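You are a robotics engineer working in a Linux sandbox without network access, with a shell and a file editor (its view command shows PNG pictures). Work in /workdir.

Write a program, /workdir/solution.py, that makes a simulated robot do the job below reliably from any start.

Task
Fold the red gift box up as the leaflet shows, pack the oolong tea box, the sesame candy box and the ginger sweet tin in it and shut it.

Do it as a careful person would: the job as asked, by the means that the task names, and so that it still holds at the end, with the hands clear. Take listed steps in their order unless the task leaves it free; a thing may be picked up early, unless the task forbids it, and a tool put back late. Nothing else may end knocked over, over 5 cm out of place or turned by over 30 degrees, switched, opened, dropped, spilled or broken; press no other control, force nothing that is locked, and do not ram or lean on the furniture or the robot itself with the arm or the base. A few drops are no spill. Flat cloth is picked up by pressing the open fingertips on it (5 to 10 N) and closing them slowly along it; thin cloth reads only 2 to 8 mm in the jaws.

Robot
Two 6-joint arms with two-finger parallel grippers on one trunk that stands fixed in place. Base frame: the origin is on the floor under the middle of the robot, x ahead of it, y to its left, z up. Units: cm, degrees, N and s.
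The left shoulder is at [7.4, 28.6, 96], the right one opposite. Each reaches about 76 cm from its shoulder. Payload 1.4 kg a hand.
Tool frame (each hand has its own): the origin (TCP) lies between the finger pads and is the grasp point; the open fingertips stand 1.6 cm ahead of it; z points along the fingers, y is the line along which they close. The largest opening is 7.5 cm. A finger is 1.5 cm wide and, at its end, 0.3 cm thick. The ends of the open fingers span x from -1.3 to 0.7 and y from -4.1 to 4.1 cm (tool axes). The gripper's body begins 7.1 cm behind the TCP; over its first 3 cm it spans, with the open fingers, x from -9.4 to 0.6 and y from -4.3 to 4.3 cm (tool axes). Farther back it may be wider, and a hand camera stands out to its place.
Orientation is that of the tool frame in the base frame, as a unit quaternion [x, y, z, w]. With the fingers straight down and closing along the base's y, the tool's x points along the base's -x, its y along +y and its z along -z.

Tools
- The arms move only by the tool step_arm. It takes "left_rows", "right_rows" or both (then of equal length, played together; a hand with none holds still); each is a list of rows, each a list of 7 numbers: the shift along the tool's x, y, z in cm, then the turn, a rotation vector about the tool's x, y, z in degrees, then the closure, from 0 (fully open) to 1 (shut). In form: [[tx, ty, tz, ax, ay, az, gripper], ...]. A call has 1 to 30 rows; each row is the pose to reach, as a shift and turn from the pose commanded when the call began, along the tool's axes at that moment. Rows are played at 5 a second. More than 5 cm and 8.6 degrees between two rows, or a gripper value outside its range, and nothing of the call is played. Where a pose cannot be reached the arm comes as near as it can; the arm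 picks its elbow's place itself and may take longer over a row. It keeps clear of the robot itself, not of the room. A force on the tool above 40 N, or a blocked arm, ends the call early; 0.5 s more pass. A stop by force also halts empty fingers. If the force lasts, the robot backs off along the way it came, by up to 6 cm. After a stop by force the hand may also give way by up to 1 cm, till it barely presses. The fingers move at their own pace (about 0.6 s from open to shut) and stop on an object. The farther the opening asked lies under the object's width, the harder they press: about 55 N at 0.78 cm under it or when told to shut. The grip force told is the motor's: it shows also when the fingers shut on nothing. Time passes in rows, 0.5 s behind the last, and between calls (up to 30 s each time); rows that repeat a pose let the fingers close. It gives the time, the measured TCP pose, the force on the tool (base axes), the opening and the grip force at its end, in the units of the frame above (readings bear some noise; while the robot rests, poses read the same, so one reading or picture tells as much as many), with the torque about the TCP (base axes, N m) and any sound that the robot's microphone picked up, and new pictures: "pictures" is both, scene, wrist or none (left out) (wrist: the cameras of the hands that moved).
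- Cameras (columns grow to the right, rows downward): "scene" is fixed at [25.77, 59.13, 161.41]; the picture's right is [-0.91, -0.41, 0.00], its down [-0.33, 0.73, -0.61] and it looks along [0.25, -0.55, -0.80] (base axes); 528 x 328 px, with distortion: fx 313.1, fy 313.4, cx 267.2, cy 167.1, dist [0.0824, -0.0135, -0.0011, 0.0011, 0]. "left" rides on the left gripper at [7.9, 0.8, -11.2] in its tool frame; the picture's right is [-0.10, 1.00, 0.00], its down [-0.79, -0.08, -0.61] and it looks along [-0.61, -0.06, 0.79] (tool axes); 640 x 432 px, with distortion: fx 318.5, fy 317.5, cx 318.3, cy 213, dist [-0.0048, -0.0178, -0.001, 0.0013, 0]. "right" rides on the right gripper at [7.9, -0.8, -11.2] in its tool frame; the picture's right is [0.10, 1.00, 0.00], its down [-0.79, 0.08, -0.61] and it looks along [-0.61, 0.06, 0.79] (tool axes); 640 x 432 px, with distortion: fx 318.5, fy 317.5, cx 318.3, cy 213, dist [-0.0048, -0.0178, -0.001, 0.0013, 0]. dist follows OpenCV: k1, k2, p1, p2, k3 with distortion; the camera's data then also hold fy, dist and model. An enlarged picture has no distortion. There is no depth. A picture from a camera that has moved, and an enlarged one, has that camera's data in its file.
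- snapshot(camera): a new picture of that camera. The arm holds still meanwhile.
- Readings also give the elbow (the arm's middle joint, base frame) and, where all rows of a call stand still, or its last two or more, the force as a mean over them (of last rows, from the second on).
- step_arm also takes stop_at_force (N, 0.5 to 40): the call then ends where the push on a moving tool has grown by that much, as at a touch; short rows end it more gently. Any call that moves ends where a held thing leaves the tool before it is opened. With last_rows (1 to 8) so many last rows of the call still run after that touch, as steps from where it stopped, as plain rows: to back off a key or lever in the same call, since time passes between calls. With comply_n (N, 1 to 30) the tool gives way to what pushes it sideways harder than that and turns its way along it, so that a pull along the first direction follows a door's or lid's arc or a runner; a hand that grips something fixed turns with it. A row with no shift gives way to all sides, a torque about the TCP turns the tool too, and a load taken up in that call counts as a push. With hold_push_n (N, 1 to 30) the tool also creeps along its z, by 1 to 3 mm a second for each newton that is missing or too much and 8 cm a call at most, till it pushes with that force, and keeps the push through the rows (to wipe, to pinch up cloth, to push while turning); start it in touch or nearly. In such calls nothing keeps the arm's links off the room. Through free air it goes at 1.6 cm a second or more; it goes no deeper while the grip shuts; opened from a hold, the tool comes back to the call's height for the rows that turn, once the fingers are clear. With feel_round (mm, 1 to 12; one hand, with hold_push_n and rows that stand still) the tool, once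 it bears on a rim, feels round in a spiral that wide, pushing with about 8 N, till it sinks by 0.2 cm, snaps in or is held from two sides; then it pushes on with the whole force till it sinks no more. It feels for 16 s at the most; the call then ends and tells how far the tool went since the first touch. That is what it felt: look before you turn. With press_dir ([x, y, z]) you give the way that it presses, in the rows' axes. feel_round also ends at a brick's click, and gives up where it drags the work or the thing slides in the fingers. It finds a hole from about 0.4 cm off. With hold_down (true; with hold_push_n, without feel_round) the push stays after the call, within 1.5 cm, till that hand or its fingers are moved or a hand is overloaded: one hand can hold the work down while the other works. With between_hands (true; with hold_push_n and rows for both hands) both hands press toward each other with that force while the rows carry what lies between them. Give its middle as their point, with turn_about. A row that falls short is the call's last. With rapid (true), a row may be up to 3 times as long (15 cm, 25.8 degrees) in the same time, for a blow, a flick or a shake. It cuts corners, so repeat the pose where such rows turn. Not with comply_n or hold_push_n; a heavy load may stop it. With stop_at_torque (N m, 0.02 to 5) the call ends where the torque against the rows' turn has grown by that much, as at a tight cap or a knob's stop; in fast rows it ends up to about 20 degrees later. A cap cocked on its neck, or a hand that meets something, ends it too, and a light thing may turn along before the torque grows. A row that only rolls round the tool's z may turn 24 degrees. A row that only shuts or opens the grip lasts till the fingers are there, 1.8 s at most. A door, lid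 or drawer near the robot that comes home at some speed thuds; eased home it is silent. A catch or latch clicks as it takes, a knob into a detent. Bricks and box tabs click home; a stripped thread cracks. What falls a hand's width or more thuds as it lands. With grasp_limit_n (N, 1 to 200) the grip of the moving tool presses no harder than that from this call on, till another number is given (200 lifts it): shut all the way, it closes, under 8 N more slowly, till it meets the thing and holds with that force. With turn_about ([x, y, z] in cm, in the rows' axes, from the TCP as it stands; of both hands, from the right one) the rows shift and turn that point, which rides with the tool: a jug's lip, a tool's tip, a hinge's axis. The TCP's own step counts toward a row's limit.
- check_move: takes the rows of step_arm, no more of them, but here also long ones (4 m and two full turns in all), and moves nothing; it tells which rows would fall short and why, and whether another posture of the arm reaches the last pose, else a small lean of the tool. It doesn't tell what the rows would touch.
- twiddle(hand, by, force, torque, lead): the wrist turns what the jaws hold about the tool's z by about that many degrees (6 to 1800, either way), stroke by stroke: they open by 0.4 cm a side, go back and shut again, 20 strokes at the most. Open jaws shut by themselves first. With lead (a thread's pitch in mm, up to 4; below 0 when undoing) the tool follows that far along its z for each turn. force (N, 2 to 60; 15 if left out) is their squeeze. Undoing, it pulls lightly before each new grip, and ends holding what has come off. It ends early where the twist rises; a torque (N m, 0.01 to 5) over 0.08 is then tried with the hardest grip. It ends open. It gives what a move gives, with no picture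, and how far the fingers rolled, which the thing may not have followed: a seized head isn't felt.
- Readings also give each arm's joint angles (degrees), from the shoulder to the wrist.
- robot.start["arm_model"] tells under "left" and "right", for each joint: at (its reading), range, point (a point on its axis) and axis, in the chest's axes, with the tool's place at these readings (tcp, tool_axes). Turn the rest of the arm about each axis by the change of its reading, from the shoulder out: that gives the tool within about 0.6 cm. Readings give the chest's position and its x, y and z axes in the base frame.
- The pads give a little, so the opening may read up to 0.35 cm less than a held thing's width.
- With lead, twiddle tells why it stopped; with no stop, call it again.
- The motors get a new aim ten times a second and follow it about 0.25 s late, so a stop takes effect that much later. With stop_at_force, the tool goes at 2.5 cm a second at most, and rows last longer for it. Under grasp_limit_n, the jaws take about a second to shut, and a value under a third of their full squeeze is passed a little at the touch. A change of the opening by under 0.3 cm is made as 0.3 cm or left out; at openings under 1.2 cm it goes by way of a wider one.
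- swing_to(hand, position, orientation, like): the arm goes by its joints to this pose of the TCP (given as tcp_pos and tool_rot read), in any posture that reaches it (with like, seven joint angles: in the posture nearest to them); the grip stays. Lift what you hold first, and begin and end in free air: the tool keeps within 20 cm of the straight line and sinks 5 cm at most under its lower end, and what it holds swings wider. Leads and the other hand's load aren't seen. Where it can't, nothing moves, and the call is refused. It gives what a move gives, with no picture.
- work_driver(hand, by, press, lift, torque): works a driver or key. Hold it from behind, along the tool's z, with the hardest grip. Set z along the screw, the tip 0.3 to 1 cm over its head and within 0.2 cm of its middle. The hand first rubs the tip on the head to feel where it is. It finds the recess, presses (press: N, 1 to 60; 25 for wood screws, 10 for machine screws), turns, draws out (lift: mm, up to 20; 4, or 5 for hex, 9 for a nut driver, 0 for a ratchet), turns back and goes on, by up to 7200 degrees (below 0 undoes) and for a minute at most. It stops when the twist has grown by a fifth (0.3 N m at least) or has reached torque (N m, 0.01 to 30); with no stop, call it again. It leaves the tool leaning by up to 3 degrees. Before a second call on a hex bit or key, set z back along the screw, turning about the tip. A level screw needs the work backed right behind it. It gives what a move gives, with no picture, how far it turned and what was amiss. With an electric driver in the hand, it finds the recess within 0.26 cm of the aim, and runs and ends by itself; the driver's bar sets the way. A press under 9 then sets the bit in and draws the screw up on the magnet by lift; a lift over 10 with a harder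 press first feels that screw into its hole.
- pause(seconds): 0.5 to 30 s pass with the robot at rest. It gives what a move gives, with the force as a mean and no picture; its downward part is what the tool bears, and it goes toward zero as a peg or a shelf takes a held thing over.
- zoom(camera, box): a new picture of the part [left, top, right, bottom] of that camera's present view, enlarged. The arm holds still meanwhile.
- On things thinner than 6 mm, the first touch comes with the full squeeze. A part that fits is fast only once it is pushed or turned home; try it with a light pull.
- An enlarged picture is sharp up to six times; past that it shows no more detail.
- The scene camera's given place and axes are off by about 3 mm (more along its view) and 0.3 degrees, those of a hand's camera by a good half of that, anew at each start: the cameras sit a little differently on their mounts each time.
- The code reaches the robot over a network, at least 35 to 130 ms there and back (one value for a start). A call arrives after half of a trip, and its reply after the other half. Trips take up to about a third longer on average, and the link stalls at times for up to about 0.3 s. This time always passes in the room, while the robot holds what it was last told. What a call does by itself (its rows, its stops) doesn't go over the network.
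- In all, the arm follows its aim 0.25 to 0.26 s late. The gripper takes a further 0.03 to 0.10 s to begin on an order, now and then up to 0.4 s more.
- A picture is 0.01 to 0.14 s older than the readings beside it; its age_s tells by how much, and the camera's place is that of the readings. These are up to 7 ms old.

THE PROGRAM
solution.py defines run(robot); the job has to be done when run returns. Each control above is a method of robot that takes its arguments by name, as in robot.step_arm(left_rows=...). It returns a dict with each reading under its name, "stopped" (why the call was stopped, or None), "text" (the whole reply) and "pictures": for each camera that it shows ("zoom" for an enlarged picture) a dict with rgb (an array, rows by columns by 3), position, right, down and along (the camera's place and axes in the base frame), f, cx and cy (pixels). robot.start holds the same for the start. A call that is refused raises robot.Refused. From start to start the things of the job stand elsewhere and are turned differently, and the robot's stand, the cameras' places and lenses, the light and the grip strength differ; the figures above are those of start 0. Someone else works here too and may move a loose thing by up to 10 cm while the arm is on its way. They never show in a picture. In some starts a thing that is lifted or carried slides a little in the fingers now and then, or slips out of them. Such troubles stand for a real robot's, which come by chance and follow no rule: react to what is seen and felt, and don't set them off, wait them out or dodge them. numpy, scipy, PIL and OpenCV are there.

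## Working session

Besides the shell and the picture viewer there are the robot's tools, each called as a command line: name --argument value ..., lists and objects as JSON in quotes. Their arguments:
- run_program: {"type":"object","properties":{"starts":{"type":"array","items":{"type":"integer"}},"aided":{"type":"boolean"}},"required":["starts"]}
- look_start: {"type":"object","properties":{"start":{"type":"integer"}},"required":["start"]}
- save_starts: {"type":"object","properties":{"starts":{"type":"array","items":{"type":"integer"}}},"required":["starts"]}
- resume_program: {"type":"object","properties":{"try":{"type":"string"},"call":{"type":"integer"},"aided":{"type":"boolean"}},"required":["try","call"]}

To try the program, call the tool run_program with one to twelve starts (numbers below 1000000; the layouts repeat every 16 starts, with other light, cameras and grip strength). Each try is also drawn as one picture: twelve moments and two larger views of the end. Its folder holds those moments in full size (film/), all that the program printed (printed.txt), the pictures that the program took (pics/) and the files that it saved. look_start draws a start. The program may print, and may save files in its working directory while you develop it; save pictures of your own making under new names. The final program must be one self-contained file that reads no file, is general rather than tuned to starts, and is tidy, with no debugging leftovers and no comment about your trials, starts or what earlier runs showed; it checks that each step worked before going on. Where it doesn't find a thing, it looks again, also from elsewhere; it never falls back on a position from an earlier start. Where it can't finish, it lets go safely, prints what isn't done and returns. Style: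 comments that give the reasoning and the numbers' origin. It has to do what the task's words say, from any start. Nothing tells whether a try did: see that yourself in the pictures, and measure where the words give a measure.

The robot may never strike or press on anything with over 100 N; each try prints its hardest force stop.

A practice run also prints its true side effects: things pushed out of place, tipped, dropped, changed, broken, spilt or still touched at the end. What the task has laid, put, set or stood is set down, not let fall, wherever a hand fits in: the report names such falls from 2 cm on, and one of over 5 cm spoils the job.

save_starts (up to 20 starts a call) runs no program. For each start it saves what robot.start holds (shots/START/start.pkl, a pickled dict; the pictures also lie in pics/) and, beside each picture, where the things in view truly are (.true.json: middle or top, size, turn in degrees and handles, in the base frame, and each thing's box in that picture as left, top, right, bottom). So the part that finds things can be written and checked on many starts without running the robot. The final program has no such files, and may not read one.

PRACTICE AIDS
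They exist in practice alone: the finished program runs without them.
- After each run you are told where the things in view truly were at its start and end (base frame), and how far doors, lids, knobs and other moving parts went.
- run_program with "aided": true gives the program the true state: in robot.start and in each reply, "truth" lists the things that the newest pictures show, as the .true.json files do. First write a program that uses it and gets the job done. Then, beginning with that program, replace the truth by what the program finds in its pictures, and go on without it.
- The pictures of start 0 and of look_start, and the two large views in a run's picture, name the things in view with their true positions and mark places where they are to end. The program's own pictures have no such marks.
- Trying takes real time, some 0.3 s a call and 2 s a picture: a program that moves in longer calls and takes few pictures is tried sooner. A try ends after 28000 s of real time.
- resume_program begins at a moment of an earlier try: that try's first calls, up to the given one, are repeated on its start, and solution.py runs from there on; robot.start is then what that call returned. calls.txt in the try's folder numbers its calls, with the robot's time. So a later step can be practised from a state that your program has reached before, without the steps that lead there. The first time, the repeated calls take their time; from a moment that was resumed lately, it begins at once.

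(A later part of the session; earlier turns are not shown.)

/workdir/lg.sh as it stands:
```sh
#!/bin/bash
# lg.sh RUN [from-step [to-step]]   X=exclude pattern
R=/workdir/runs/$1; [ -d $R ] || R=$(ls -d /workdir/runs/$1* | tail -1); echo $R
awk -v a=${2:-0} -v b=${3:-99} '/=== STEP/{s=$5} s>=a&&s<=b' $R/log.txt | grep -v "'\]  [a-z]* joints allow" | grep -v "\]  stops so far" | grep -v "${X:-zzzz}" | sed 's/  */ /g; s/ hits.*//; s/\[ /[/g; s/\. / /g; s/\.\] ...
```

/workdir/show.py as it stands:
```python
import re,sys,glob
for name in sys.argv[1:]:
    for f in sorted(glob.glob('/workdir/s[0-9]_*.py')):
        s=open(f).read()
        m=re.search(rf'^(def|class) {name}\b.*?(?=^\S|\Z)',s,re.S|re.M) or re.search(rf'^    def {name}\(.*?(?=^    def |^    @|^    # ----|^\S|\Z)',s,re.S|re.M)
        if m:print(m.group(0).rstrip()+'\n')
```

```bash
cd /workdir && N=120 W=170 X="zzzz" ./lg.sh 095_start156 15 16
```

```text
/workdir/runs/095_start156
903  === STEP 15 shut real 2673
903  place one_try:2358 [40 11 -91]
904  go carry:1393 l tip [-2.5 -8.1 3.6] goal [-2.4 -8.3 4 ] F [-0.4 -0.6 -1.1] w 0.23 g 44
905  go press:1401 l tip [-3.6 -6.5 3.4] goal [-3.3 -6.6 3.9] F [-1 1.1 11.9] w 0.23 g 44
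907  see hold:1436 [40.1 11.1 -90.9] err [0 -0.1 0.4]
908  go press:1401 l tip [-3.6 -6.6 3.4] goal [-3.3 -6.6 3.9] F [-0.9 -0.1 12.1] w 0.23 g 43
910  see hold:1436 [40.1 11.1 -90.9] err [0 -0.1 0.3]
911  go release:1411 l tip [-3.6 -6.5 3.5] goal [-3.3 -6.6 3.9] F [0.2 -1.4 1.9] w 0.23 g 43
912  go release:1411 l tip [-3.4 -6.7 3.6] goal [-3.3 -6.7 3.9] F [-0.4 1.6 2.2] w 0.23 g 44
913  go release:1413 l tip [-3.4 -6.6 3.6] goal [-3.3 -6.7 3.9] F [0.8 0.3 0 ] w 0.23 g 43
914  go release:1414 l tip [-3.3 -6.7 3.7] goal [-3.3 -6.7 3.9] F [-0 0.6 -0.9] w 4.50 g 0
915  go release:1415 l tip [-3.3 -7.3 10.5] goal [-3.3 -7.3 11 ] F [0.9 -0.6 -2 ] w 4.50 g 0
916  go let_go:1422 l tip [-26.6 -8.2 20.3] goal [-26.9 -8.9 20.3] F [0.1 0.7 0.2] w 4.50 g 0
917  go close_lid:2266 l tip [-0 16.4 24.3] goal [-0.5 15.6 24.1] F [1.1 5.1 2.4] w 7.50 g 0
920  see fake:2934 [40 11.1 -90.9] err [0 -0.1 0.4] lid=-24(-22) tuckflap=48(46)
921  go close_lid:2271 l tip [-0 16 23.6] goal [0 15.9 24 ] F [-0.1 3.5 0.9] w 7.50 g 0
922  go close_lid:2271 l tip [-0 15.2 23.9] goal [-0 15.2 23.7] F [1.3 6.8 2.8] w 7.50 g 0
923  go close_lid:2271 l tip [-0.1 14.5 23.3] goal [-0 14.6 23.4] F [0.6 6.1 1.9] w 7.50 g 0
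924  go close_lid:2273 l tip [-0.1 13.4 22.7] goal [-0 13.7 23 ] F [-1.2 -2 -1 ] w 7.50 g 0
925  go close_lid:2273 l tip [0 11.4 22.2] goal [0 12.5 22.6] F [0.9 4 2.8] w 7.50 g 0
926  go close_lid:2273 l tip [-0.1 11.2 21.8] goal [-0 11.7 21.7] F [-0.1 -0.9 2.3] w 7.50 g 0
927  go close_lid:2273 l tip [-0.1 10.8 20.5] goal [-0 10.6 20.6] F [-0.9 -0.9 3.9] w 7.47 g 0
928  go close_lid:2273 l tip [-0.2 10.5 20 ] goal [0 9.8 20 ] F [0.2 -4.1 4.1] w 7.47 g 0
929  go close_lid:2273 l tip [-0.1 10.1 19.5] goal [-0 9.4 19.5] F [-0.5 -3.5 3.9] w 7.50 g 0
930  go close_lid:2275 l tip [-0 8.5 19.2] goal [0 8 19.4] F [1.4 2.4 5.3] w 4.67 g 0
931  go close_lid:2279 l tip [-0 8.4 19.2] goal [-0 7.2 19.1] F [-1.6 0.6 4.6] w 4.38 g 0
932  go close_lid:2279 l tip [-0 7 19] goal [-0 6.3 18.6] F [0.6 2.9 4.8] w 4.05 g 0
933  go close_lid:2279 l tip [-0 4.4 17.9] goal [-0 5.6 18.1] F [-0.4 -3 3.8] w 4.08 g 1
934  go close_lid:2281 l tip [-0.1 3.2 17.3] goal [-0 4.3 17.6] F [-0.5 -0.2 5.8] w 4.08 g 1
935  go close_lid:2281 l tip [-0.1 2.6 16.9] goal [-0 3.2 17 ] F [0.5 0.3 6.1] w 4.10 g 1
936  go close_lid:2281 l tip [-0 1.5 16.5] goal [0 2.1 16.6] F [0.8 3.7 5.2] w 4.08 g 1
937  go close_lid:2281 l tip [-0 0.8 15.9] goal [-0 1.2 16.1] F [0.3 1.7 3.5] w 4.08 g 1
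938  go close_lid:2281 l tip [0.1 0.3 15.5] goal [-0 0.2 15.5] F [-0.2 0.8 4.1] w 4.08 g 0
939  go close_lid:2281 l tip [0.1 -0.6 14.9] goal [-0 -0.6 14.8] F [0.7 0.3 5.1] w 4.08 g 0
940  go close_lid:2281 l tip [0.1 -1.4 14.1] goal [0 -1.4 14 ] F [0.1 1.4 3.7] w 4.10 g 1
941  go close_lid:2281 l tip [0.1 -2.1 13.2] goal [-0 -2.1 13.1] F [-0.9 0.8 3.9] w 4.10 g 2
942  go close_lid:2281 l tip [0 -2.6 12.1] goal [-0 -2.6 12.2] F [1.5 -0.1 3.8] w 4.10 g 2
943  go close_lid:2281 l tip [0.1 -3 11.3] goal [-0 -3 11.4] F [-0.1 0.4 2.2] w 4.10 g 3
945  see fake:2934 [40.1 11 -90.8] err [0 -0 0.4] lid=57(55) tuckflap=114(114)
945  learn fake:2934 left
945  FORCED
946  go close_lid:2939 l tip [0.4 -2 12.6] goal [0 -3.1 11.3] F [0.8 0.5 -0.8] w 7.50 g 0
947  go close_lid:2939 l tip [0.4 -2 13.1] goal [0.2 -2.3 12.9] F [1 2.2 1.4] w 7.50 g 0
948  go close_lid:2939 l tip [0.4 -2 13.1] goal [0.2 -2.3 12.9] F [0.6 0.9 0.6] w 7.50 g 0
949  go close_lid:2939 l tip [-4.3 -7.7 21 ] goal [-4.3 -7.5 21.4] F [0.3 -0.1 -1.8] w 7.50 g 0
951  see shut:2366 [40.1 11 -90.7] err [-0.1 -0 0.5] lid=29(27) tuckflap=68(68)
952  go open_lid:2330 l tip [-26.7 -8.4 20.3] goal [-26.9 -8.8 20.3] F [0.5 -1.9 -0.7] w 7.50 g 0
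954  go open_lid:2331 r tip [10.3 -8.3 11 ] goal [9 -9.7 11.9] F [-1 -0.2 1.2] w 0.00 g 20
956  see open_lid:2331 [40 11.1 -90.9] err [-0.1 0.1 0.3]
957  go open_lid:2332 r tip [10.5 -6.1 9.1] goal [10.3 -5.8 9.1] F [1.1 0 -0.1] w 0.00 g 20
958  go open_lid:2332 r tip [10.3 -3.4 7.2] goal [10.3 -3.4 7.3] F [0.5 -0.5 1.8] w 0.00 g 20
959  go open_lid:2332 r tip [10.1 -3.4 6.7] goal [10.3 -3.4 6.3] F [3.6 -1.7 6.8] w 0.00 g 20
960  go open_lid:2333 r tip [9.8 -3.1 6.4] goal [10.3 -3.4 6.3] F [1.1 0.3 13.5] w 0.00 g 20
961  ! open_lid:2336 ['l'] left hand out of reach, approached as far as the arm can: row 18 (row 18: the arm would meet the other arm; short by 0.6 cm and 0.0 degrees)
962  ! open_lid:2336 ['l'] the right forearm leant on something, up to 12 N
962  go open_lid:2336 l tip [3.5 -9.3 16.8] goal [2.2 -10.5 14.5] F [-2.3 -0.1 12 ] w 0.00 g 12
964  see open_lid:2336 [40 6.9 -90.8] err [-0.1 -3.6 0.4] tilt 17 lid=28(27) tuckflap=54(68)
966  see open_lid:2336 [40.1 6.9 -90.7] err [-0.1 -3.6 0.5] tilt 17 lid=28(27) tuckflap=55(68)
966  learn open_lid:2336 left
967  ! open_lid:2336 ['l'] the right forearm leant on something, up to 19 N
967  go open_lid:2336 l tip [-0.7 -9.7 16.7] goal [2.2 -10.5 16 ] F [-12.4 1.1 6.9] w 0.00 g 11
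969  see open_lid:2336 [40 6.8 -91.2] err [-0.2 -3.7 0 ] tilt 17 lid=27(27) tuckflap=57(68)
969  learn open_lid:2336 left
970  ! open_lid:2339 ['l'] the right forearm leant on something, up to 19 N
970  go open_lid:2339 l tip [1.8 -7.4 15.5] goal [3 -6.3 16.2] F [-0.2 -0.4 -1.8] w 0.00 g 11
971  go open_lid:2339 l tip [3.6 -4.3 18.3] goal [3 -4.5 17.9] F [-1.5 -3.6 -0.9] w 0.00 g 11
972  go open_lid:2339 l tip [3.3 -2.6 19.4] goal [3 -2.5 19.2] F [-1.3 -3.5 -0.8] w 0.00 g 11
973  go open_lid:2339 l tip [3.2 -0.5 20.3] goal [3 -0.4 20.3] F [-1.4 -2.4 -0.8] w 0.00 g 11
974  go open_lid:2339 l tip [3 2.2 21.1] goal [3 1.9 21.1] F [-0.8 -4.4 -1.6] w 0.00 g 11
975  go open_lid:2339 l tip [2.9 4.4 21.5] goal [3 4.4 21.5] F [-0.8 -4.1 -1 ] w 0.00 g 11
976  go open_lid:2339 l tip [2.9 6.7 21.7] goal [3 6.8 21.6] F [1.3 -0.7 0.9] w 0.00 g 11
977  go open_lid:2339 l tip [3 9.2 21.5] goal [3 9.3 21.3] F [-0.4 -2.3 0.1] w 0.00 g 11
978  go open_lid:2339 l tip [3 11.6 20.7] goal [3 11.7 20.7] F [-2.5 -7.3 -2.5] w 0.00 g 11
979  go open_lid:2339 l tip [2.9 13.9 19.6] goal [3 14 19.7] F [-2.2 -5.5 -0.8] w 0.00 g 12
980  go open_lid:2339 l tip [2.9 15.9 18.4] goal [3 16.1 18.4] F [-2.5 -3.3 1.2] w 0.00 g 11
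982  go open_lid:2342 l tip [2.8 0.7 20.9] goal [3 0.8 21.2] F [0.9 3.1 0.7] w 0.00 g 11
983  go open_lid:2344 r tip [10.9 -8.7 10.5] goal [10.3 -8.3 11.8] F [-0.8 0.8 -2.9] w 0.00 g 20
985  see open_lid:2345 [34.1 4.7 -91.1] err [-0 -0.1 0.2] tilt 10 lid=-24(-21) tuckflap=57(54) Rwalltop=89(78) Rinner=90(102)
987  see open_lid:2345 [34.3 4.7 -90.2] err [0.1 -0.1 1.1] tilt 10 lid=-23(-21) tuckflap=54(54) Rwalltop=89(78) Rinner=90(102)
987  learn open_lid:2345 left
989  go open_lid:2346 r tip [34.6 -2.2 20.8] goal [34.6 -3.2 20.6] F [0.2 -1.9 0.2] w 0.00 g 20
989  place one_try:2358 [40 11 -91]
990  go __init__:1357 l tip [-3.4 -6.3 11 ] goal [-4 -7 10.9] F [0.7 0.4 0.1] w 4.55 g 0
992  see __init__:1357 [39.5 6.1 -42.2] err [0 -0.1 0.1] front=90(90) Rinner=90(62) Rlidwing=90(47)
994  see __init__:1357 [39.5 6.1 -42 ] err [0 -0.1 0.2] front=90(90) Rinner=90(62) Rlidwing=90(47)
995  go __init__:1357 l tip [-3.6 -6.2 11 ] goal [-4.1 -6.2 10.6] F [2.1 0 0.8] w 4.55 g 0
998  see __init__:1357 [39.5 6.1 -42.1] err [0 -0.1 0.2] front=90(90) Rinner=90(62)
998  learn __init__:1357 left
999  go __init__:1359 l tip [-3.4 -6.4 3.9] goal [-3.3 -6.4 3.9] F [0.6 -0.1 2.2] w 4.55 g 0
1000  go __init__:1360 l tip [-3.4 -6.4 3.9] goal [-3.3 -6.4 3.9] F [-1.1 -0.3 0.5] w 0.23 g 46
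1001  go carry:1393 l tip [-10.3 2.1 3.8] goal [-9.9 2.3 4 ] F [-1.7 -1.4 0.1] w 0.23 g 47
1002  go press:1401 l tip [-3.6 -6.9 3.5] goal [-3.3 -6.4 3.9] F [0.1 -2.2 13.6] w 0.23 g 46
1004  see hold:1436 [39.8 11.1 -90.4] err [0 -0 0.8] Router=90(42) Rwalltop=89(54) Rinner=90(62) Rlidwing=90(48)
1005  go press:1401 l tip [-3.6 -6.6 3.5] goal [-3.3 -6.1 3.9] F [0 -1.5 13.8] w 0.23 g 47
1007  see hold:1436 [39.8 11.1 -90.4] err [0 -0.1 0.9] Router=90(42) Rwalltop=89(54) Rinner=90(62) Rlidwing=90(48)
1008  go release:1411 l tip [-3.5 -6.5 3.7] goal [-3.3 -6.1 3.9] F [0.4 -1.1 4.8] w 0.23 g 47
1009  go release:1411 l tip [-3.4 -6.6 3.7] goal [-3.3 -6.2 3.9] F [-0.7 1.8 4.9] w 0.23 g 47
1010  go release:1413 l tip [-3.4 -6.5 3.7] goal [-3.3 -6.2 3.9] F [0.4 -1.6 0.1] w 0.23 g 47
1011  go release:1414 l tip [-3.4 -6.3 3.8] goal [-3.3 -6.2 3.9] F [0.6 1.2 -0.8] w 4.55 g 0
1012  go release:1415 l tip [-3.4 -6.8 10.8] goal [-3.3 -6.7 11 ] F [-1.1 2.6 -0.5] w 4.55 g 0
1013  go let_go:1422 l tip [-26.7 -8 20.2] goal [-27 -8.3 20.3] F [-0.6 0.4 -0.5] w 4.55 g 0
1014  go close_lid:2266 l tip [-0 14.7 25.2] goal [-0.5 14.4 24.4] F [-0.2 4.2 1.8] w 7.50 g 0
1016  see close_lid:2266 [39.8 11.1 -90.3] err [0 -0.1 0.9] lid=-21(-19) tuckflap=56(55) Rwalltop=89(54) Rinner=90(62) Rlidwing=90(49)
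1017  go close_lid:2271 l tip [-0.1 14.4 23.9] goal [0 14.7 24.3] F [2 5.7 1.8] w 7.50 g 0
1018  go close_lid:2271 l tip [-0 14 23.9] goal [-0 14 23.8] F [1.6 5.2 1.3] w 7.50 g 0
1019  go close_lid:2271 l tip [0 13.5 23.4] goal [0 13.5 23.4] F [2.3 5.4 2 ] w 7.50 g 0
1020  go close_lid:2273 l tip [-0 12.5 22.7] goal [0 12.6 22.9] F [-1.9 -3.4 -0.5] w 7.50 g 0
1021  go close_lid:2273 l tip [-0.1 10.6 21.6] goal [-0 11.8 22.4] F [0.6 2.9 2.7] w 7.50 g 0
1022  go close_lid:2273 l tip [-0.2 10.4 21.3] goal [-0 11.1 21.5] F [-0.6 -2.4 0.9] w 7.50 g 0
1023  go close_lid:2273 l tip [-0.3 10.3 20.4] goal [-0 10.1 20.6] F [0.7 2.4 3 ] w 7.50 g 0
1024  go close_lid:2273 l tip [-0.2 9.9 19.7] goal [-0 9.4 19.9] F [-0.8 -1.7 1.8] w 7.50 g 0
1025  go close_lid:2273 l tip [-0.2 9.8 19.5] goal [-0 9 19.4] F [-0.6 -2.4 2.8] w 7.50 g 0
1026  go close_lid:2275 l tip [-0 8.1 19.1] goal [0 7.6 19.3] F [0.3 2.7 5.2] w 4.67 g 0
1027  go close_lid:2279 l tip [-0 8 19.1] goal [0 6.8 19 ] F [-1.5 0.8 3.5] w 4.38 g 0
1028  go close_lid:2279 l tip [-0 6.4 18.8] goal [0 5.9 18.5] F [-1 0.3 3.6] w 4.08 g 0
1029  go close_lid:2279 l tip [-0.1 4.8 18 ] goal [-0 5.1 18 ] F [-0.7 -5.6 3.2] w 4.08 g 0
1030  go close_lid:2281 l tip [-0 3.3 17.4] goal [-0 4.3 17.6] F [1.1 4.3 4.2] w 4.08 g 1
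1031  go close_lid:2281 l tip [-0 2.8 17 ] goal [-0 3.2 17 ] F [-0.5 0.1 3.6] w 4.10 g 1
1032  go close_lid:2281 l tip [0 2.1 16.5] goal [-0 2.1 16.6] F [0.8 2.5 3.8] w 4.08 g 1
1033  go close_lid:2281 l tip [0.1 1.7 16.2] goal [0 1.2 16.1] F [-0.1 3.8 4.1] w 4.10 g 1
```

```bash
cd /workdir && for s in 146 153 154 157 158 159 160 161 163 168; do echo "== $s"; N=400 W=150 X="zzzz" ./lg.sh 095_start$s 15 16 | grep -E "open_lid|FORCED|fake|!" | grep -vE "open_lid:2339 l|learn" | head -20; done
```

```text
== 146
924  see fake:2934 [40.6 11.4 -90.6] err [0.1 -0.1 -1.1] lid=-23(-20) tuckflap=58(54) Lwalltop=89(81) Linner=90(98)
949  see fake:2934 [41.6 11.3 -90.2] err [0.1 -0 -0.6] lid=65(55) tuckflap=98(109) Lwalltop=89(81) Linner=90(98)
949  FORCED
957  go open_lid:2330 l tip [-26.8 -9.8 20.4] goal [-26.9 -10.2 20.8] F [1.1 -2.5 -1.2] w 7.50 g 0
958  go open_lid:2331 r tip [10.2 -8.3 10.6] goal [10.8 -9.4 10.9] F [-1.3 0.4 2 ] w 0.00 g 45
960  see open_lid:2331 [42 11.2 -89.9] err [0 0.1 -0.4] Lwalltop=89(81) Linner=90(98)
961  go open_lid:2332 r tip [10.6 -6.1 8.8] goal [10.3 -5.8 9.1] F [2.3 -1.6 0.4] w 0.00 g 44
962  go open_lid:2332 r tip [10.3 -3.4 7.3] goal [10.3 -3.4 7.3] F [1.7 -0.4 0.8] w 0.00 g 45
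963  go open_lid:2332 r tip [10.2 -3.4 6.7] goal [10.3 -3.4 6.3] F [1.1 -2.2 5.9] w 0.00 g 44
964  go open_lid:2333 r tip [10 -3.5 6.4] goal [10.3 -3.4 6.3] F [1.5 -3 16.2] w 0.00 g 44
965  ! open_lid:2336 ['l'] left hand out of reach, approached as far as the arm can: row 14 (row 14: the arm would meet the other arm; short by 2.0 cm
966  ! open_lid:2336 ['l'] the right forearm leant on something, up to 10 N
966  go open_lid:2336 l tip [2 -7.6 15.9] goal [4.7 -11 16.2] F [-6.5 6.7 3.7] w 0.00 g 9
968  see open_lid:2336 [42 11.2 -89.6] err [0.1 -0.1 -0 ] lid=28(26) tuckflap=65(66) Lwalltop=89(81) Rwalltop=89(93)
969  ! open_lid:2339 ['l'] the right forearm leant on something, up to 9 N
981  go open_lid:2342 l tip [2.9 0.1 20.5] goal [3 0.1 20.6] F [0.3 3.4 0.9] w 0.00 g 9
982  go open_lid:2344 r tip [10.5 -8.1 11.2] goal [10.3 -8.3 11.8] F [-1.8 1.7 -0.7] w 0.00 g 44
984  see open_lid:2345 [42.1 11.1 -90 ] err [0.1 -0 -0.4] lid=-18(-16) tuckflap=55(52) Lwalltop=89(81) Rwalltop=89(93)
986  go open_lid:2346 r tip [41.4 -9.8 20.4] goal [40.7 -10.6 19.7] F [-0.1 1.6 1 ] w 0.00 g 44
== 153
856  see fake:2934 [40.3 11 -90.7] err [-0 -0.3 -0.1] lid=-23(-21) tuckflap=57(54) Lwalltop=89(79) Linner=90(100)
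881  see fake:2934 [40.8 11.1 -90 ] err [0 -0.1 0.6] lid=65(55) tuckflap=97(110) Lwalltop=89(79) Linner=90(100)
881  FORCED
888  go open_lid:2330 l tip [-26.9 -8.7 20.5] goal [-27.6 -9.1 20.6] F [1.3 -1.3 -0.8] w 7.49 g 0
890  go open_lid:2331 r tip [10 -8.4 11.1] goal [9 -8.7 10.8] F [2.7 -0.9 0.7] w 0.00 g 20
892  see open_lid:2331 [40.8 11 -90.1] err [-0 -0.1 0.5] Lwalltop=89(79) Linner=90(100)
893  go open_lid:2332 r tip [10.3 -6.1 9.1] goal [10.3 -5.8 9.1] F [1.6 -1.1 0.4] w 0.00 g 20
894  go open_lid:2332 r tip [10.4 -3.4 7.3] goal [10.3 -3.4 7.3] F [3.1 -2 1.3] w 0.00 g 20
895  go open_lid:2332 r tip [9.8 -3.1 7 ] goal [10.3 -3.4 6.3] F [1.3 -1.4 5.6] w 0.00 g 20
896  go open_lid:2333 r tip [9.8 -3.2 6.8] goal [10.3 -3.4 6.3] F [3.1 -0.2 15.1] w 0.00 g 20
897  ! open_lid:2336 ['l'] left hand out of reach, approached as far as the arm can: row 13 (row 13: the arm would meet the other arm; short by 1.6 cm
898  ! open_lid:2336 ['l'] the right forearm leant on something, up to 13 N
898  go open_lid:2336 l tip [1.6 -7.5 16.3] goal [2.5 -10.3 15 ] F [-8.2 7.1 7.3] w 0.10 g 4
900  see open_lid:2336 [40.7 10.8 -89.3] err [0.1 -0.3 0.3] lid=28(27) tuckflap=65(65) Lwalltop=89(79) Rwalltop=90(94) Rinner=90(86)
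901  ! open_lid:2339 ['l'] the right forearm leant on something, up to 11 N
913  go open_lid:2342 l tip [2.8 0.1 20.7] goal [3 0.1 20.7] F [0.3 2.6 0.1] w 0.03 g 0
914  go open_lid:2344 r tip [10.1 -8 11.6] goal [10.3 -8.3 11.8] F [0 0.9 -0.3] w 0.00 g 20
916  see open_lid:2345 [40.7 10.8 -89.7] err [0 -0.2 -0 ] lid=-19(-16) tuckflap=53(52) Lwalltop=89(79) Rwalltop=90(94) Rinner=90(86)
918  go open_lid:2346 r tip [40.8 -9.1 20.5] goal [39.8 -9.7 20.2] F [0.7 -2.9 -0.3] w 0.00 g 19
== 154
907  see fake:2934 [40.6 11.3 -90.5] err [-0 -0 1] lid=-22(-21) tuckflap=59(57) Lwalltop=89(80) Linner=90(100) Rwalltop=89(80) Rinner=90(99)
932  see fake:2934 [40.5 11.3 -90.3] err [0 -0.1 1.1] lid=61(58) tuckflap=102(116) Lwalltop=89(80) Linner=90(100) Rwalltop=89(80) Rinner=90(99)
932  FORCED
940  go open_lid:2330 l tip [-26.5 -8.8 20.3] goal [-25.8 -8.2 20 ] F [-0.7 -1.6 0 ] w 7.51 g 0
941  go open_lid:2331 r tip [10.2 -8.3 10.9] goal [10.7 -7.8 10.8] F [1.8 -0.6 1.8] w 0.00 g 45
943  see open_lid:2331 [40.5 11.3 -90.6] err [0 -0 0.9] Lwalltop=89(80) Linner=90(100) Rwalltop=89(80) Rinner=90(99)
944  go open_lid:2332 r tip [10.6 -6 9 ] goal [10.3 -5.8 9.1] F [1.1 -1 0 ] w 0.00 g 45
945  go open_lid:2332 r tip [10.2 -3.4 7.7] goal [10.3 -3.4 7.3] F [-1.8 -0 0.5] w 0.00 g 44
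946  go open_lid:2332 r tip [10 -3.3 7.3] goal [10.3 -3.4 6.3] F [-0.4 -3.4 8.9] w 0.00 g 44
947  go open_lid:2333 r tip [10 -3.3 7.1] goal [10.3 -3.4 6.3] F [-0.9 -2.9 17.5] w 0.00 g 44
948  ! open_lid:2336 ['l'] left hand out of reach, approached as far as the arm can: row 12 (row 12: the arm would meet the other arm; short by 1.0 cm
949  ! open_lid:2336 ['l'] left hand out of reach, approached as far as the arm can: row 3 (row 3: the arm would meet the other arm; short by 0.4 cm a
949  go open_lid:2336 l tip [-4.5 -6.3 15.6] goal [4.6 -10.5 14.2] F [-19.4 4.6 14.3] w 0.00 g 12
952  see open_lid:2336 [41.4 10.6 -95.1] err [1.2 -0.2 -5.6] tilt 19 lid=34(46) tuckflap=72(98) Lwalltop=89(80) Linner=90(100) Rwalltop=89(84) Rinner=
954  ! open_lid:2339 ['l'] the right forearm leant on something, up to 10 N
965  go open_lid:2342 l tip [2.7 -0.1 19.7] goal [3 -0.4 20.1] F [0.3 1.9 0.4] w 0.00 g 11
966  go open_lid:2344 r tip [10.6 -8.3 11.2] goal [10.3 -8.3 11.8] F [-0.5 0.2 -1.9] w 0.00 g 44
968  see open_lid:2345 [40.5 7.3 -91.3] err [-0 -0 0.1] lid=-17(-17) tuckflap=57(57) Lwalltop=89(80)
970  see open_lid:2345 [40.6 7.2 -91.5] err [0 -0.1 -0 ] lid=-17(-17) tuckflap=57(57) Lwalltop=89(80)
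972  go open_lid:2346 r tip [37.2 -7.5 20.7] goal [38 -7.3 20.2] F [0.2 2.3 1 ] w 0.00 g 45
== 157
893  see fake:2934 [40.7 10.9 -90.6] err [0.1 -0 0.2] lid=-22(-20) tuckflap=55(54) Lwalltop=89(79) Linner=90(100) Rwalltop=89(80) Rinner=90(99)
918  see fake:2934 [40.7 10.9 -91 ] err [0.1 -0.1 -0.2] lid=66(57) tuckflap=97(113) Lwalltop=89(79) Linner=90(100) Rwalltop=89(80) Rinner=90(99)
918  FORCED
925  go open_lid:2330 l tip [-27 -9.2 19.9] goal [-28.1 -9.2 20.5] F [0.6 1.4 0.5] w 7.50 g 0
926  go open_lid:2331 r tip [10.4 -8.3 10.9] goal [10.1 -7.7 10.9] F [-2.5 0.1 0.3] w 0.00 g 39
928  see open_lid:2331 [40.5 10.9 -91 ] err [0 -0.1 -0.2] Lwalltop=89(79) Linner=90(100) Rwalltop=89(80) Rinner=90(99)
929  go open_lid:2332 r tip [10.5 -6.1 9.1] goal [10.3 -5.8 9.1] F [0.1 -0.8 0.7] w 0.00 g 38
930  go open_lid:2332 r tip [10.2 -3.6 7.3] goal [10.3 -3.4 7.3] F [1.7 -1.3 0.2] w 0.00 g 39
931  go open_lid:2332 r tip [10 -3.5 7 ] goal [10.3 -3.4 6.3] F [2 -3.6 6.2] w 0.00 g 38
932  go open_lid:2333 r tip [10.1 -3.5 6.9] goal [10.3 -3.4 6.3] F [0.6 -2.8 15.2] w 0.00 g 39
933  ! open_lid:2336 ['l'] left hand out of reach, approached as far as the arm can: row 13 (row 13: the arm would meet the other arm; short by 1.5 cm
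934  ! open_lid:2336 ['l'] left hand out of reach, approached as far as the arm can: row 3 (row 3: the arm would meet the other arm; short by 0.4 cm a
934  go open_lid:2336 l tip [2.2 -7.6 15.1] goal [3.5 -10.1 15.3] F [-4.1 6.3 2.3] w 0.00 g 27
936  see open_lid:2336 [40.5 10.9 -90.9] err [0 -0 -0.1] lid=28(27) tuckflap=71(70) Lwalltop=89(79) Rwalltop=89(81) Rinner=90(99)
937  ! open_lid:2339 ['l'] the right forearm leant on something, up to 6 N
949  go open_lid:2342 l tip [2.6 -0.2 19.9] goal [3 -0.4 20.2] F [0.6 3 0.5] w 0.00 g 28
950  go open_lid:2344 r tip [10.5 -8.4 11.3] goal [10.3 -8.3 11.8] F [-0.6 0.8 -1 ] w 0.00 g 38
952  see open_lid:2345 [40.6 11 -90.5] err [0.1 0 0.3] lid=-18(-16) tuckflap=58(56) Lwalltop=89(79) Rwalltop=89(80) Rinner=90(99)
954  go open_lid:2346 r tip [40.8 -8.5 20.8] goal [40.9 -8.1 20.8] F [-0.5 -0.1 0.4] w 0.00 g 38
== 158
941  see fake:2934 [40.3 11 -91 ] err [-0 -0.4 0.6] lid=-25(-22) tuckflap=57(56) Lwalltop=89(79) Linner=90(100) Rwalltop=89(84) Rinner=90(96)
966  see fake:2934 [40.3 11.3 -90.8] err [-0.1 -0.2 0.8] lid=65(61) tuckflap=99(109) Lwalltop=89(79) Linner=90(100) Rwalltop=89(84) Rinner=90(96)
966  FORCED
973  go open_lid:2330 l tip [-26.5 -8.7 20.3] goal [-26.9 -8.7 20.1] F [0.7 0.3 0.6] w 7.50 g 0
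974  go open_lid:2331 r tip [10.1 -8.2 10.7] goal [8.5 -8.3 11.6] F [-0.2 -0.4 0.5] w 0.00 g 45
976  see open_lid:2331 [40.3 11.2 -90.9] err [-0.1 -0.2 0.8] Lwalltop=89(79) Linner=90(100) Rwalltop=89(84) Rinner=90(96)
977  go open_lid:2332 r tip [10.4 -5.9 9 ] goal [10.3 -5.8 9.1] F [1.1 -0.8 0 ] w 0.00 g 45
978  go open_lid:2332 r tip [10.2 -3.4 7.4] goal [10.3 -3.4 7.3] F [2.5 -1.4 1.3] w 0.00 g 45
979  go open_lid:2332 r tip [9.9 -3.2 7.2] goal [10.3 -3.4 6.3] F [1.2 -2.3 7.5] w 0.00 g 45
980  go open_lid:2333 r tip [9.9 -3.3 7 ] goal [10.3 -3.4 6.3] F [1 -1.2 17.4] w 0.00 g 45
981  ! open_lid:2336 ['l'] left hand out of reach, approached as far as the arm can: row 12 (row 12: the arm would meet the other arm; short by 1.0 cm
982  ! open_lid:2336 ['l'] left hand out of reach, approached as far as the arm can: row 3 (row 3: the arm would meet the other arm; short by 0.6 cm a
982  go open_lid:2336 l tip [1.3 -6.9 15.3] goal [2.9 -10.1 13.7] F [-7.6 6.8 4.8] w 0.00 g 45
984  see open_lid:2336 [39.6 10.8 -86.2] err [-0 -0.3 0.5] lid=30(30) tuckflap=69(69) Lwalltop=89(79) Rinner=90(94)
985  ! open_lid:2339 ['l'] the right forearm leant on something, up to 9 N
997  go open_lid:2342 l tip [2.6 0.1 19.7] goal [3 -0.2 20.4] F [0.9 1.3 0.5] w 0.00 g 45
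998  go open_lid:2344 r tip [10.5 -8.3 10.7] goal [10.3 -8.3 11.8] F [-2.2 1.6 -2.3] w 0.00 g 46
1000  see open_lid:2345 [34.5 9.2 -87 ] err [0.1 -0.5 -0.3] tilt 9 lid=-21(-14) tuckflap=57(55) Lwalltop=89(79) Rwalltop=89(76) Rinner=90(103)
1002  see open_lid:2345 [34.5 9.2 -87.9] err [0.1 -0.5 -1.3] tilt 9 lid=-27(-14) tuckflap=59(55) Lwalltop=89(79) Rwalltop=89(76) Rinner=90(103)
1004  go open_lid:2346 r tip [39.3 -3.8 20 ] goal [38.9 -3.2 20.4] F [0.5 1.7 0 ] w 0.00 g 46
== 159
802  see fake:2934 [40.2 11.1 -90.9] err [0.1 -0.1 0.6] lid=-21(-20) tuckflap=53(54) Rwalltop=89(80) Rinner=90(100)
824  ! close_lid:2281 ['l'] stopped in row 2 (left hand): the held thing left the tool; the commanded pose is now the measured one stopped in row 2 (l
827  see fake:2934 [40 11.2 -90.4] err [0 -0 1.1] lid=58(56) tuckflap=113(113) Rwalltop=89(80) Rinner=90(100)
827  FORCED
834  go open_lid:2330 l tip [-26.7 -8.5 20.2] goal [-26.8 -8.9 20.4] F [0.7 0.2 -0.8] w 7.49 g 0
836  go open_lid:2331 r tip [10.2 -8.2 11 ] goal [9.4 -8.8 11.4] F [0.2 -1.2 0.9] w 0.00 g 7
838  see open_lid:2331 [39.7 11.2 -90.2] err [-0.2 0.1 1.3] Rwalltop=89(80) Rinner=90(100)
839  go open_lid:2332 r tip [10.3 -5.9 9.3] goal [10.3 -5.8 9.1] F [0.4 0.6 0.5] w 0.00 g 6
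840  go open_lid:2332 r tip [10.4 -3.4 7.5] goal [10.3 -3.4 7.3] F [3.6 -0.7 1.4] w 0.00 g 7
841  go open_lid:2332 r tip [10.2 -3.4 7.2] goal [10.3 -3.4 6.3] F [-0.1 -3.2 7.9] w 0.00 g 6
842  go open_lid:2333 r tip [10.1 -3.4 7 ] goal [10.3 -3.4 6.3] F [2.5 -3.6 17.5] w 0.00 g 7
843  ! open_lid:2336 ['l'] left hand out of reach, approached as far as the arm can: row 13 (row 13: the arm would meet the other arm; short by 1.9 cm
844  ! open_lid:2336 ['l'] the right forearm leant on something, up to 9 N
844  go open_lid:2336 l tip [2.1 -7.6 15.8] goal [2.2 -10.4 14.2] F [-5.5 5.4 4 ] w 0.00 g 4
846  see open_lid:2336 [40 11.1 -90.9] err [0 0 0.6] lid=28(27) tuckflap=69(69) Rwalltop=89(80) Rinner=90(99)
847  ! open_lid:2339 ['l'] the right forearm leant on something, up to 8 N
859  go open_lid:2342 l tip [3 -0.2 20.3] goal [3 -0.2 20.3] F [0.8 2.9 1.1] w 0.00 g 4
860  go open_lid:2344 r tip [10.7 -8.5 10.7] goal [10.3 -8.3 11.8] F [0.1 0.8 -2.1] w 0.00 g 7
862  see open_lid:2345 [35.7 9 -89.9] err [0.6 -0.2 3.7] tilt 10 lid=-17(-15) tuckflap=55(55) Rwalltop=89(76) Rinner=90(103)
864  see open_lid:2345 [35.6 9 -90.2] err [0.5 -0.1 3.4] tilt 10 lid=-17(-15) tuckflap=56(55) Rwalltop=89(76) Rinner=90(104)
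== 160
823  see fake:2934 [40.1 11.2 -90 ] err [-0 -0.2 -0.6] lid=-21(-19) tuckflap=56(55) Rwalltop=89(83) Rinner=90(96)
848  see fake:2934 [40.1 11.2 -90.2] err [-0.1 -0.1 -0.8] lid=57(56) tuckflap=116(116) Rwalltop=89(83) Rinner=90(96)
848  FORCED
855  go open_lid:2330 l tip [-26.7 -8.4 20.3] goal [-28 -8.9 20.1] F [0.5 -2.2 -0.1] w 7.49 g 0
857  go open_lid:2331 r tip [9.8 -8.3 11 ] goal [7.9 -9.9 11.4] F [0.5 -0.8 -0.3] w 0.00 g 13
859  see open_lid:2331 [40.2 11.1 -90.8] err [-0 -0.2 -1.4] Rwalltop=89(83) Rinner=90(96)
860  go open_lid:2332 r tip [10.1 -5.9 8.9] goal [10.3 -5.8 9.1] F [3.4 -0.7 1.3] w 0.00 g 13
861  go open_lid:2332 r tip [10.2 -3.5 7.5] goal [10.3 -3.4 7.3] F [1.6 0.4 2 ] w 0.00 g 13
862  go open_lid:2332 r tip [9.9 -3.4 7.2] goal [10.3 -3.4 6.3] F [-0.5 -2.1 5.4] w 0.00 g 13
863  go open_lid:2333 r tip [9.8 -3.5 6.9] goal [10.3 -3.4 6.3] F [0.6 -2.5 16.4] w 0.00 g 13
864  ! open_lid:2336 ['l'] left hand out of reach, approached as far as the arm can: row 18 (row 18: the arm would meet the other arm; short by 0.4 cm
865  ! open_lid:2336 ['l'] the right forearm leant on something, up to 18 N
865  go open_lid:2336 l tip [3.4 -9.6 17 ] goal [3 -10.9 15.2] F [-5.1 -2.2 17 ] w 0.00 g 10
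867  see open_lid:2336 [40.3 6.4 -89.2] err [-0.1 -4.4 0.3] tilt 17 lid=29(27) tuckflap=66(69)
869  see open_lid:2336 [40.1 6.5 -89.9] err [-0.2 -4.4 -0.5] tilt 17 lid=28(27) tuckflap=66(69)
870  ! open_lid:2336 ['l'] left hand out of reach, approached as far as the arm can: row 7 (row 7: the arm would meet the other arm; short by 0.5 cm a
871  ! open_lid:2336 ['l'] left hand out of reach, approached as far as the arm can: row 1 (row 1: the arm would meet the other arm; short by 2.1 cm a
872  ! open_lid:2336 ['l'] left hand out of reach, approached as far as the arm can: row 1 (row 1: the arm would meet the other arm; short by 3.6 cm a
872  go open_lid:2336 l tip [2.8 -8.9 19.7] goal [3 -10.9 15.7] F [-4.2 3.2 2.7] w 0.00 g 10
874  see open_lid:2336 [40.2 6.6 -89.8] err [-0.2 -4.2 -0.3] tilt 16 lid=28(27) tuckflap=66(69)
== 161
1094  see fake:2934 [40.1 11.1 -91.1] err [0.1 -0.1 0.3] lid=-22(-21) tuckflap=54(53) Rwalltop=90(85) Rinner=90(95)
1119  see fake:2934 [40 11.2 -91 ] err [0 0 0.4] lid=59(57) tuckflap=114(113) Rwalltop=90(85) Rinner=90(95)
1119  FORCED
1126  go open_lid:2330 l tip [-26.5 -8.6 20.4] goal [-26.8 -8.9 20.3] F [0.8 -2.8 -2.4] w 7.51 g 0
1127  go open_lid:2331 r tip [10.3 -8.4 10.8] goal [10.4 -8.3 10.4] F [-0.2 -0.3 0.8] w 0.00 g 46
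1129  see open_lid:2331 [39.9 11.1 -91.2] err [-0 0.1 0.2] Rwalltop=90(85) Rinner=90(95)
1130  go open_lid:2332 r tip [10.3 -6 9.1] goal [10.3 -5.8 9.1] F [0.2 0.3 1 ] w 0.00 g 45
1131  go open_lid:2332 r tip [10.5 -3.7 7.2] goal [10.3 -3.4 7.3] F [1.5 -1.5 0.4] w 0.00 g 46
1132  go open_lid:2332 r tip [10.2 -3.5 7 ] goal [10.3 -3.4 6.3] F [-0.7 -2.5 5.2] w 0.00 g 46
1133  go open_lid:2333 r tip [10.2 -3.5 6.8] goal [10.3 -3.4 6.3] F [0.9 -4.6 17.6] w 0.00 g 45
1134  ! open_lid:2336 ['l'] left hand out of reach, approached as far as the arm can: row 12 (row 12: the arm would meet the other arm; short by 0.6 c
1135  go open_lid:2336 l tip [-3.8 -6.5 15.9] goal [3.1 -9.8 14.2] F [-20.2 2.5 12.7] w 0.00 g 13
1138  see open_lid:2336 [40.4 11.2 -87.8] err [0.9 0.7 0.6] tilt 19 lid=31(46) tuckflap=68(96) Rwalltop=90(86) Rinner=90(94)
1151  go open_lid:2342 l tip [3 0.1 20.1] goal [3 -0.1 20.5] F [1.1 2.1 1.4] w 0.00 g 13
1152  go open_lid:2344 r tip [10.4 -8.4 11.2] goal [10.3 -8.3 11.8] F [-0.9 0.3 -1.4] w 0.00 g 46
1154  see open_lid:2345 [38.5 5.4 -110 ] err [0.1 -0 0.4] lid=19(21) tuckflap=57(55) Rlidwing=91(75)
1156  see open_lid:2345 [38.5 5.5 -109.9] err [0.1 0 0.5] lid=19(21) tuckflap=58(56) Rlidwing=91(75)
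1158  go open_lid:2346 r tip [35.6 6.2 20.6] goal [35.4 5.5 20.5] F [0.2 -0.3 0.4] w 0.00 g 46
1159  go open_lid:2330 l tip [-28.4 -16.8 20 ] goal [-28.4 -17.5 20.3] F [-1.9 2.8 0.4] w 0.00 g 13
1161  go open_lid:2331 r tip [10.3 -8.5 10.8] goal [10.6 -8.4 10.7] F [0.3 -0.4 0.8] w 0.00 g 46
== 163
822  see fake:2934 [40.4 11.1 -91.1] err [0 -0.2 -0 ] lid=-20(-19) tuckflap=54(53) Rwalltop=89(85) Rinner=90(94)
847  see fake:2934 [40.4 11.2 -91.3] err [-0 -0.1 -0.3] lid=60(59) tuckflap=112(112) Rwalltop=89(85) Rinner=90(94)
847  FORCED
854  go open_lid:2330 l tip [-26.4 -9.1 20.4] goal [-28 -9.4 20.3] F [0.4 -1.7 -0.9] w 7.50 g 0
856  go open_lid:2331 r tip [10.1 -8.4 10.9] goal [8.2 -9.1 11.1] F [0.7 -1.2 1.9] w 0.00 g 18
858  see open_lid:2331 [40.3 11.2 -91.9] err [-0.1 -0.1 -0.8] Rwalltop=89(85) Rinner=90(94)
859  go open_lid:2332 r tip [10.3 -6.2 8.9] goal [10.3 -5.8 9.1] F [3.2 0 1.6] w 0.00 g 18
860  go open_lid:2332 r tip [10.4 -3.4 7.3] goal [10.3 -3.4 7.3] F [1.5 -1.3 0.6] w 0.00 g 18
861  go open_lid:2332 r tip [10.1 -3.3 7.1] goal [10.3 -3.4 6.3] F [2.3 -1.4 6.6] w 0.00 g 18
862  go open_lid:2333 r tip [10 -3.3 6.8] goal [10.3 -3.4 6.3] F [2.2 -3.5 16.8] w 0.00 g 18
863  ! open_lid:2336 ['l'] left hand out of reach, approached as far as the arm can: row 13 (row 13: the arm would meet the other arm; short by 2.1 cm
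864  ! open_lid:2336 ['l'] the right forearm leant on something, up to 15 N
864  go open_lid:2336 l tip [2.1 -7 15.9] goal [2.2 -10.2 14.5] F [-5.5 8.5 4 ] w 0.00 g 27
866  see open_lid:2336 [40.4 11.2 -91.7] err [-0 -0.1 -0.7] lid=32(29) tuckflap=67(69) Rinner=90(94)
867  ! open_lid:2339 ['l'] the right forearm leant on something, up to 11 N
879  go open_lid:2342 l tip [3.1 -0.1 20.4] goal [3 -0.1 20.5] F [0.2 2.4 1.9] w 0.00 g 26
880  go open_lid:2344 r tip [10.4 -8.4 11.1] goal [10.3 -8.3 11.8] F [1.1 0.3 -0.4] w 0.00 g 19
882  see open_lid:2345 [40.5 11.2 -91 ] err [0 -0.1 0.1] lid=-18(-16) tuckflap=57(55) Rwalltop=89(85) Rinner=90(94)
883  ! open_lid:2346 ['r'] right hand out of reach, approached as far as the arm can: row 13 (row 13: the arm would meet the robot's body; short by 2.
885  go open_lid:2346 r tip [41.4 -8 20.1] goal [40.1 -7.5 20.2] F [-0.5 1.8 0.1] w 0.00 g 18
== 168
924  see fake:2934 [40.7 11.2 -91.1] err [0 -0.1 0.5] lid=-25(-23) tuckflap=59(58) Lwalltop=89(79) Linner=90(100)
949  see fake:2934 [40.8 11.2 -91 ] err [0.1 -0.1 0.6] lid=56(56) tuckflap=117(119) Lwalltop=89(79) Linner=90(100)
949  FORCED
956  go open_lid:2330 l tip [-26.5 -9.2 20.3] goal [-27 -8.9 20.2] F [0 -1.1 -0.6] w 7.50 g 0
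957  go open_lid:2331 r tip [10 -8.1 11.1] goal [10.7 -7.2 10.1] F [-0.6 0.1 1.4] w 0.00 g 21
959  see open_lid:2331 [40.9 11.2 -91 ] err [0.1 -0.1 0.6] Lwalltop=89(79)
960  go open_lid:2332 r tip [10 -5.8 9.4] goal [10.3 -5.8 9.1] F [1.1 -0.9 1.1] w 0.00 g 20
961  go open_lid:2332 r tip [10.5 -3.5 7.3] goal [10.3 -3.4 7.3] F [1 -1.6 1.1] w 0.00 g 20
962  go open_lid:2332 r tip [9.8 -3 7.1] goal [10.3 -3.4 6.3] F [-0.5 0.1 6.4] w 0.00 g 21
963  go open_lid:2333 r tip [10.2 -3 7 ] goal [10.3 -3.4 6.3] F [-0.1 0.3 14.3] w 0.00 g 21
964  ! open_lid:2336 ['l'] left hand out of reach, approached as far as the arm can: row 12 (row 12: the arm would meet the other arm; short by 1.1 cm
965  ! open_lid:2336 ['l'] left hand out of reach, approached as far as the arm can: row 3 (row 3: the arm would meet the other arm; short by 1.2 cm a
965  go open_lid:2336 l tip [1 -7.4 15.2] goal [3.8 -10.1 14.9] F [-5.2 4.2 5.2] w 0.07 g 3
967  see open_lid:2336 [40.9 11.1 -90.9] err [0.1 -0.1 0.7] lid=27(26) tuckflap=71(71) Lwalltop=89(79)
968  ! open_lid:2339 ['l'] the right forearm leant on something, up to 8 N
980  go open_lid:2342 l tip [2.6 -0.2 19.4] goal [3 -0.4 20.2] F [1.3 3.4 0.6] w 0.03 g 0
981  go open_lid:2344 r tip [10.2 -8.1 11.6] goal [10.3 -8.3 11.8] F [1 1.1 -0.1] w 0.00 g 20
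983  see open_lid:2345 [40.9 11.1 -90.9] err [0 -0.1 0.7] lid=-19(-18) tuckflap=58(56) Lwalltop=89(79)
985  go open_lid:2346 r tip [41.2 -8.2 20.5] goal [41 -8.5 20.5] F [-0.9 3.4 1.4] w 0.00 g 20
1032  ! close_lid:2286 ['l'] stopped in row 2 (left hand): the held thing left the tool; the commanded pose is now the measured one stopped in row 2 (
```

```bash
cd /workdir && python3 show.py before_tuck astride aimed; grep -n "def open_lid" -A28 old/solution_094.py
```

```text
def before_tuck(b, lid, tuck, off=0):
    """The left hand's shut fingers before the tuck flap's free edge, reaching 2.5 cm below it; near
    the end that is held down, so that the box does not swing round."""
    edge = b.box.point('tuck flap', (3, 32, 0), {'lid': lid - b.angle('back wall'), 'tuck flap': tuck})
    return b.at(edge + (0, -.7 - off, -2.5), rot_x(10) @ rot_y(-27) @ DOWN, 1)

def astride(b, lid, tuck, force=(0, 0), width=JAWS, back=0):
    """The left hand astride the tuck's crease, its front finger 3.7 cm down the flap's outer face."""
    R = rot_x(ramp(lid + tuck, (137, 17), (180, 6), (195, 0), (215, -9), (276, 48))) @ rot_y(-27) @ DOWN
    angles, closure = {'lid': lid - b.angle('back wall'), 'tuck flap': tuck}, closure_for(width)
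    place = b.box.point('tuck flap', (0, TUCK_CREASE + 3.7, -.2 - back), angles)
    return b.at(place, R, closure, finger(R, (0, 1, 0), closure), (0, *force))

def aimed(heading, tilt, camera):
    """Fingers tilted from straight down toward `heading`, the hand's camera toward `camera`."""
    return rot((sin(heading), -cos(heading), 0), tilt) @ rot_z(camera - 180) @ DOWN

2322:def open_lid(b):
2323-    """A lid that leans forward gives way before its flap does, so no V can be formed. Bend it back
2324-    by the flap's edge; the flap opens by some 10 degrees under that push."""
2325-    def seen():
2326-        return b.angle('back wall', 'lid'), b.angle('tuck flap')
2327-
2328-    b.park('left')
2329-    b.approach('right', lambda: over_front(b, 2, 5))
2330-    b.track('right', over_front(b, 1.5), over_front(b, press=4), speed=1.5)
2331-    b.move('right', over_front(b, press=12), speed=1)
2332-    b.approach('left', lambda: before_tuck(b, *seen(), 3.5), 'lid', 'tuck flap')
2333-    lid, tuck = seen()
2334-    way = np.linspace((lid, tuck), (38, tuck - 10), 11)
2335-    b.track('left', *[before_tuck(b, *angles) for angles in way], speed=1.5)
2336-    b.wait(25)
2337-    b.relax('left')
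2338-    b.move('left', before_tuck(b, 54, tuck), before_tuck(b, 66, tuck, 2), before_tuck(b, 68, tuck, 6), speed=1.5)
2339-    b.relax('right')
2340-    b.move('right', over_front(b, 2), over_front(b, 3, 5), speed=1.5)
2341-    b.see('left', guess={'lid': (72 - b.angle('back wall'), 7), 'tuck flap': (tuck - 10, 8)}, moved=2)
2342-    b.park('right')
2343-
2344-
2345-def shut(b):
2346-    def one_try(choosy):
2347-        if b.angle('lid') > 70:
2348-            return attempt(b, 'left', press_again)
2349-        for _ in range(2):
2350-            if b.angle('lid') > 0:
```

```bash
cd /workdir && grep -n "def over_front" -A8 old/solution_094.py; grep -n "def before_tuck" -A6 old/solution_094.py; grep -n "over_front" s*.py; python3 show.py hold let_go attempt press_again press_lid; ls t*.py | tr '\n' ' '; grep -l "open_lid" runs/0[89]*/log.txt
```

```text
2315:def over_front(b, up=0, back=0, press=0):
2316-    """The right hand's shut fingers laid over the front wall's top, from low enough to keep clear
2317-    of a tuck flap that overhangs the wall."""
2318-    R = aimed(128, 62, 38)
2319-    return b.at((6.5, -DEPTH, 7.6 + up) - back * R[:, 2], R, 1, vec(0, 0, -.6), (0, 0, -press))
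2320-
2321-
2322-def open_lid(b):
2323-    """A lid that leans forward gives way before its flap does, so no V can be formed. Bend it back
2309:def before_tuck(b, lid, tuck, off=0):
2310-    """The left hand's shut fingers before the tuck flap's free edge, reaching 2.5 cm below it."""
2311-    edge = b.box.point('tuck flap', (-2, 32, 0), {'lid': lid - b.angle('back wall'), 'tuck flap': tuck})
2312-    return b.at(edge + (0, -.7 - off, -2.5), rot_x(10) @ rot_y(-27) @ DOWN, 1)
2313-
2314-
2315-def over_front(b, up=0, back=0, press=0):
def hold(b, hand, place=None, angle=90.5, wide=False):
    """Have the box held down by this hand, at the given place or where it is."""
    if b.grip and (b.grip.hand, b.grip.wide) != (hand, wide):
        let_go(b)
    for _ in range(4):
        b.grip = b.grip or Grip(b, hand, wide)
        if b.grip.holds():
            far = place is not None and np.abs((place - b.box.place) / (1, 1, 3)).max() > 1
            if far:
                b.grip.carry(place)
            b.grip.press(angle)
            b.see(moved=3 if far else 1)
            if b.grip.holds():
                return
        let_go(b)
        b.see(hand, guess={'front wall': (88, 8)}, moved=5)
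    raise Stuck('the front wall slips out of the fingers')

def let_go(b):
    if b.grip:
        grip, b.grip = b.grip, None
        grip.release()
        b.park(grip.hand)

def attempt(b, hand, action, *arguments):
    """Do one try of something; if the hand is stopped by force, draw it back and tell so."""
    try:
        return action(b, *arguments)
    except Bumped:
        b.back_off(hand)
        b.see(hand, moved=3)
        return False

def press_again(b):
    b.box.angles.update({'lid': 85, 'tuck flap': 90})
    b.approach('left', lambda: on_lid(b, 172, 0, 15, back=4))
    return press_lid(b, ((172, 2), (177, 9), (181, 14), (183, 20)))

def press_lid(b, way):
    """Press the lid home through these pairs of angle and force, and tell whether it has got there.
    A shut lid lies between the walls and shows no edge, so its height is felt: 6.9 cm when it is
    shut, and 8.2 when a wing has landed on something."""
    b.track('left', *[on_lid(b, a, press, ramp(a, (160, 22), (180, 10))) for a, press in way], speed=1, free=True)
    b.wait(30)      # the lid's crease sets while it is held down
    height = b.tip('left', finger(b.box.R.T @ b.pose('left')[1], (0, -1, 0)))[2]
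    b.relax('left')
    b.move('left', *[on_lid(b, 178, 0, 10, back=back) for back in (0, 2, 8)], speed=1)
    return height < 7.6

t10.py t11.py t12.py t13.py t14.py t15.py t16.py t17.py t18.py t19.py t20.py t21.py t22.py t23.py t24.py t25.py t26.py t27.py t28.py t29.py t30.py t31.py t32.py t33.py t34.py t35.py t5.py t6.py t7.py t8.py t9.py top.py top2.py runs/091_start129/log.txt
runs/091_start131/log.txt
runs/091_start132/log.txt
runs/091_start135/log.txt
runs/091_start136/log.txt
runs/091_start137/log.txt
runs/091_start138/log.txt
runs/091_start139/log.txt
runs/091_start140/log.txt
runs/095_start146/log.txt
runs/095_start153/log.txt
runs/095_start154/log.txt
runs/095_start155/log.txt
runs/095_start156/log.txt
runs/095_start157/log.txt
runs/095_start158/log.txt
runs/095_start159/log.txt
runs/095_start160/log.txt
runs/095_start161/log.txt
runs/095_start163/log.txt
runs/095_start168/log.txt
```

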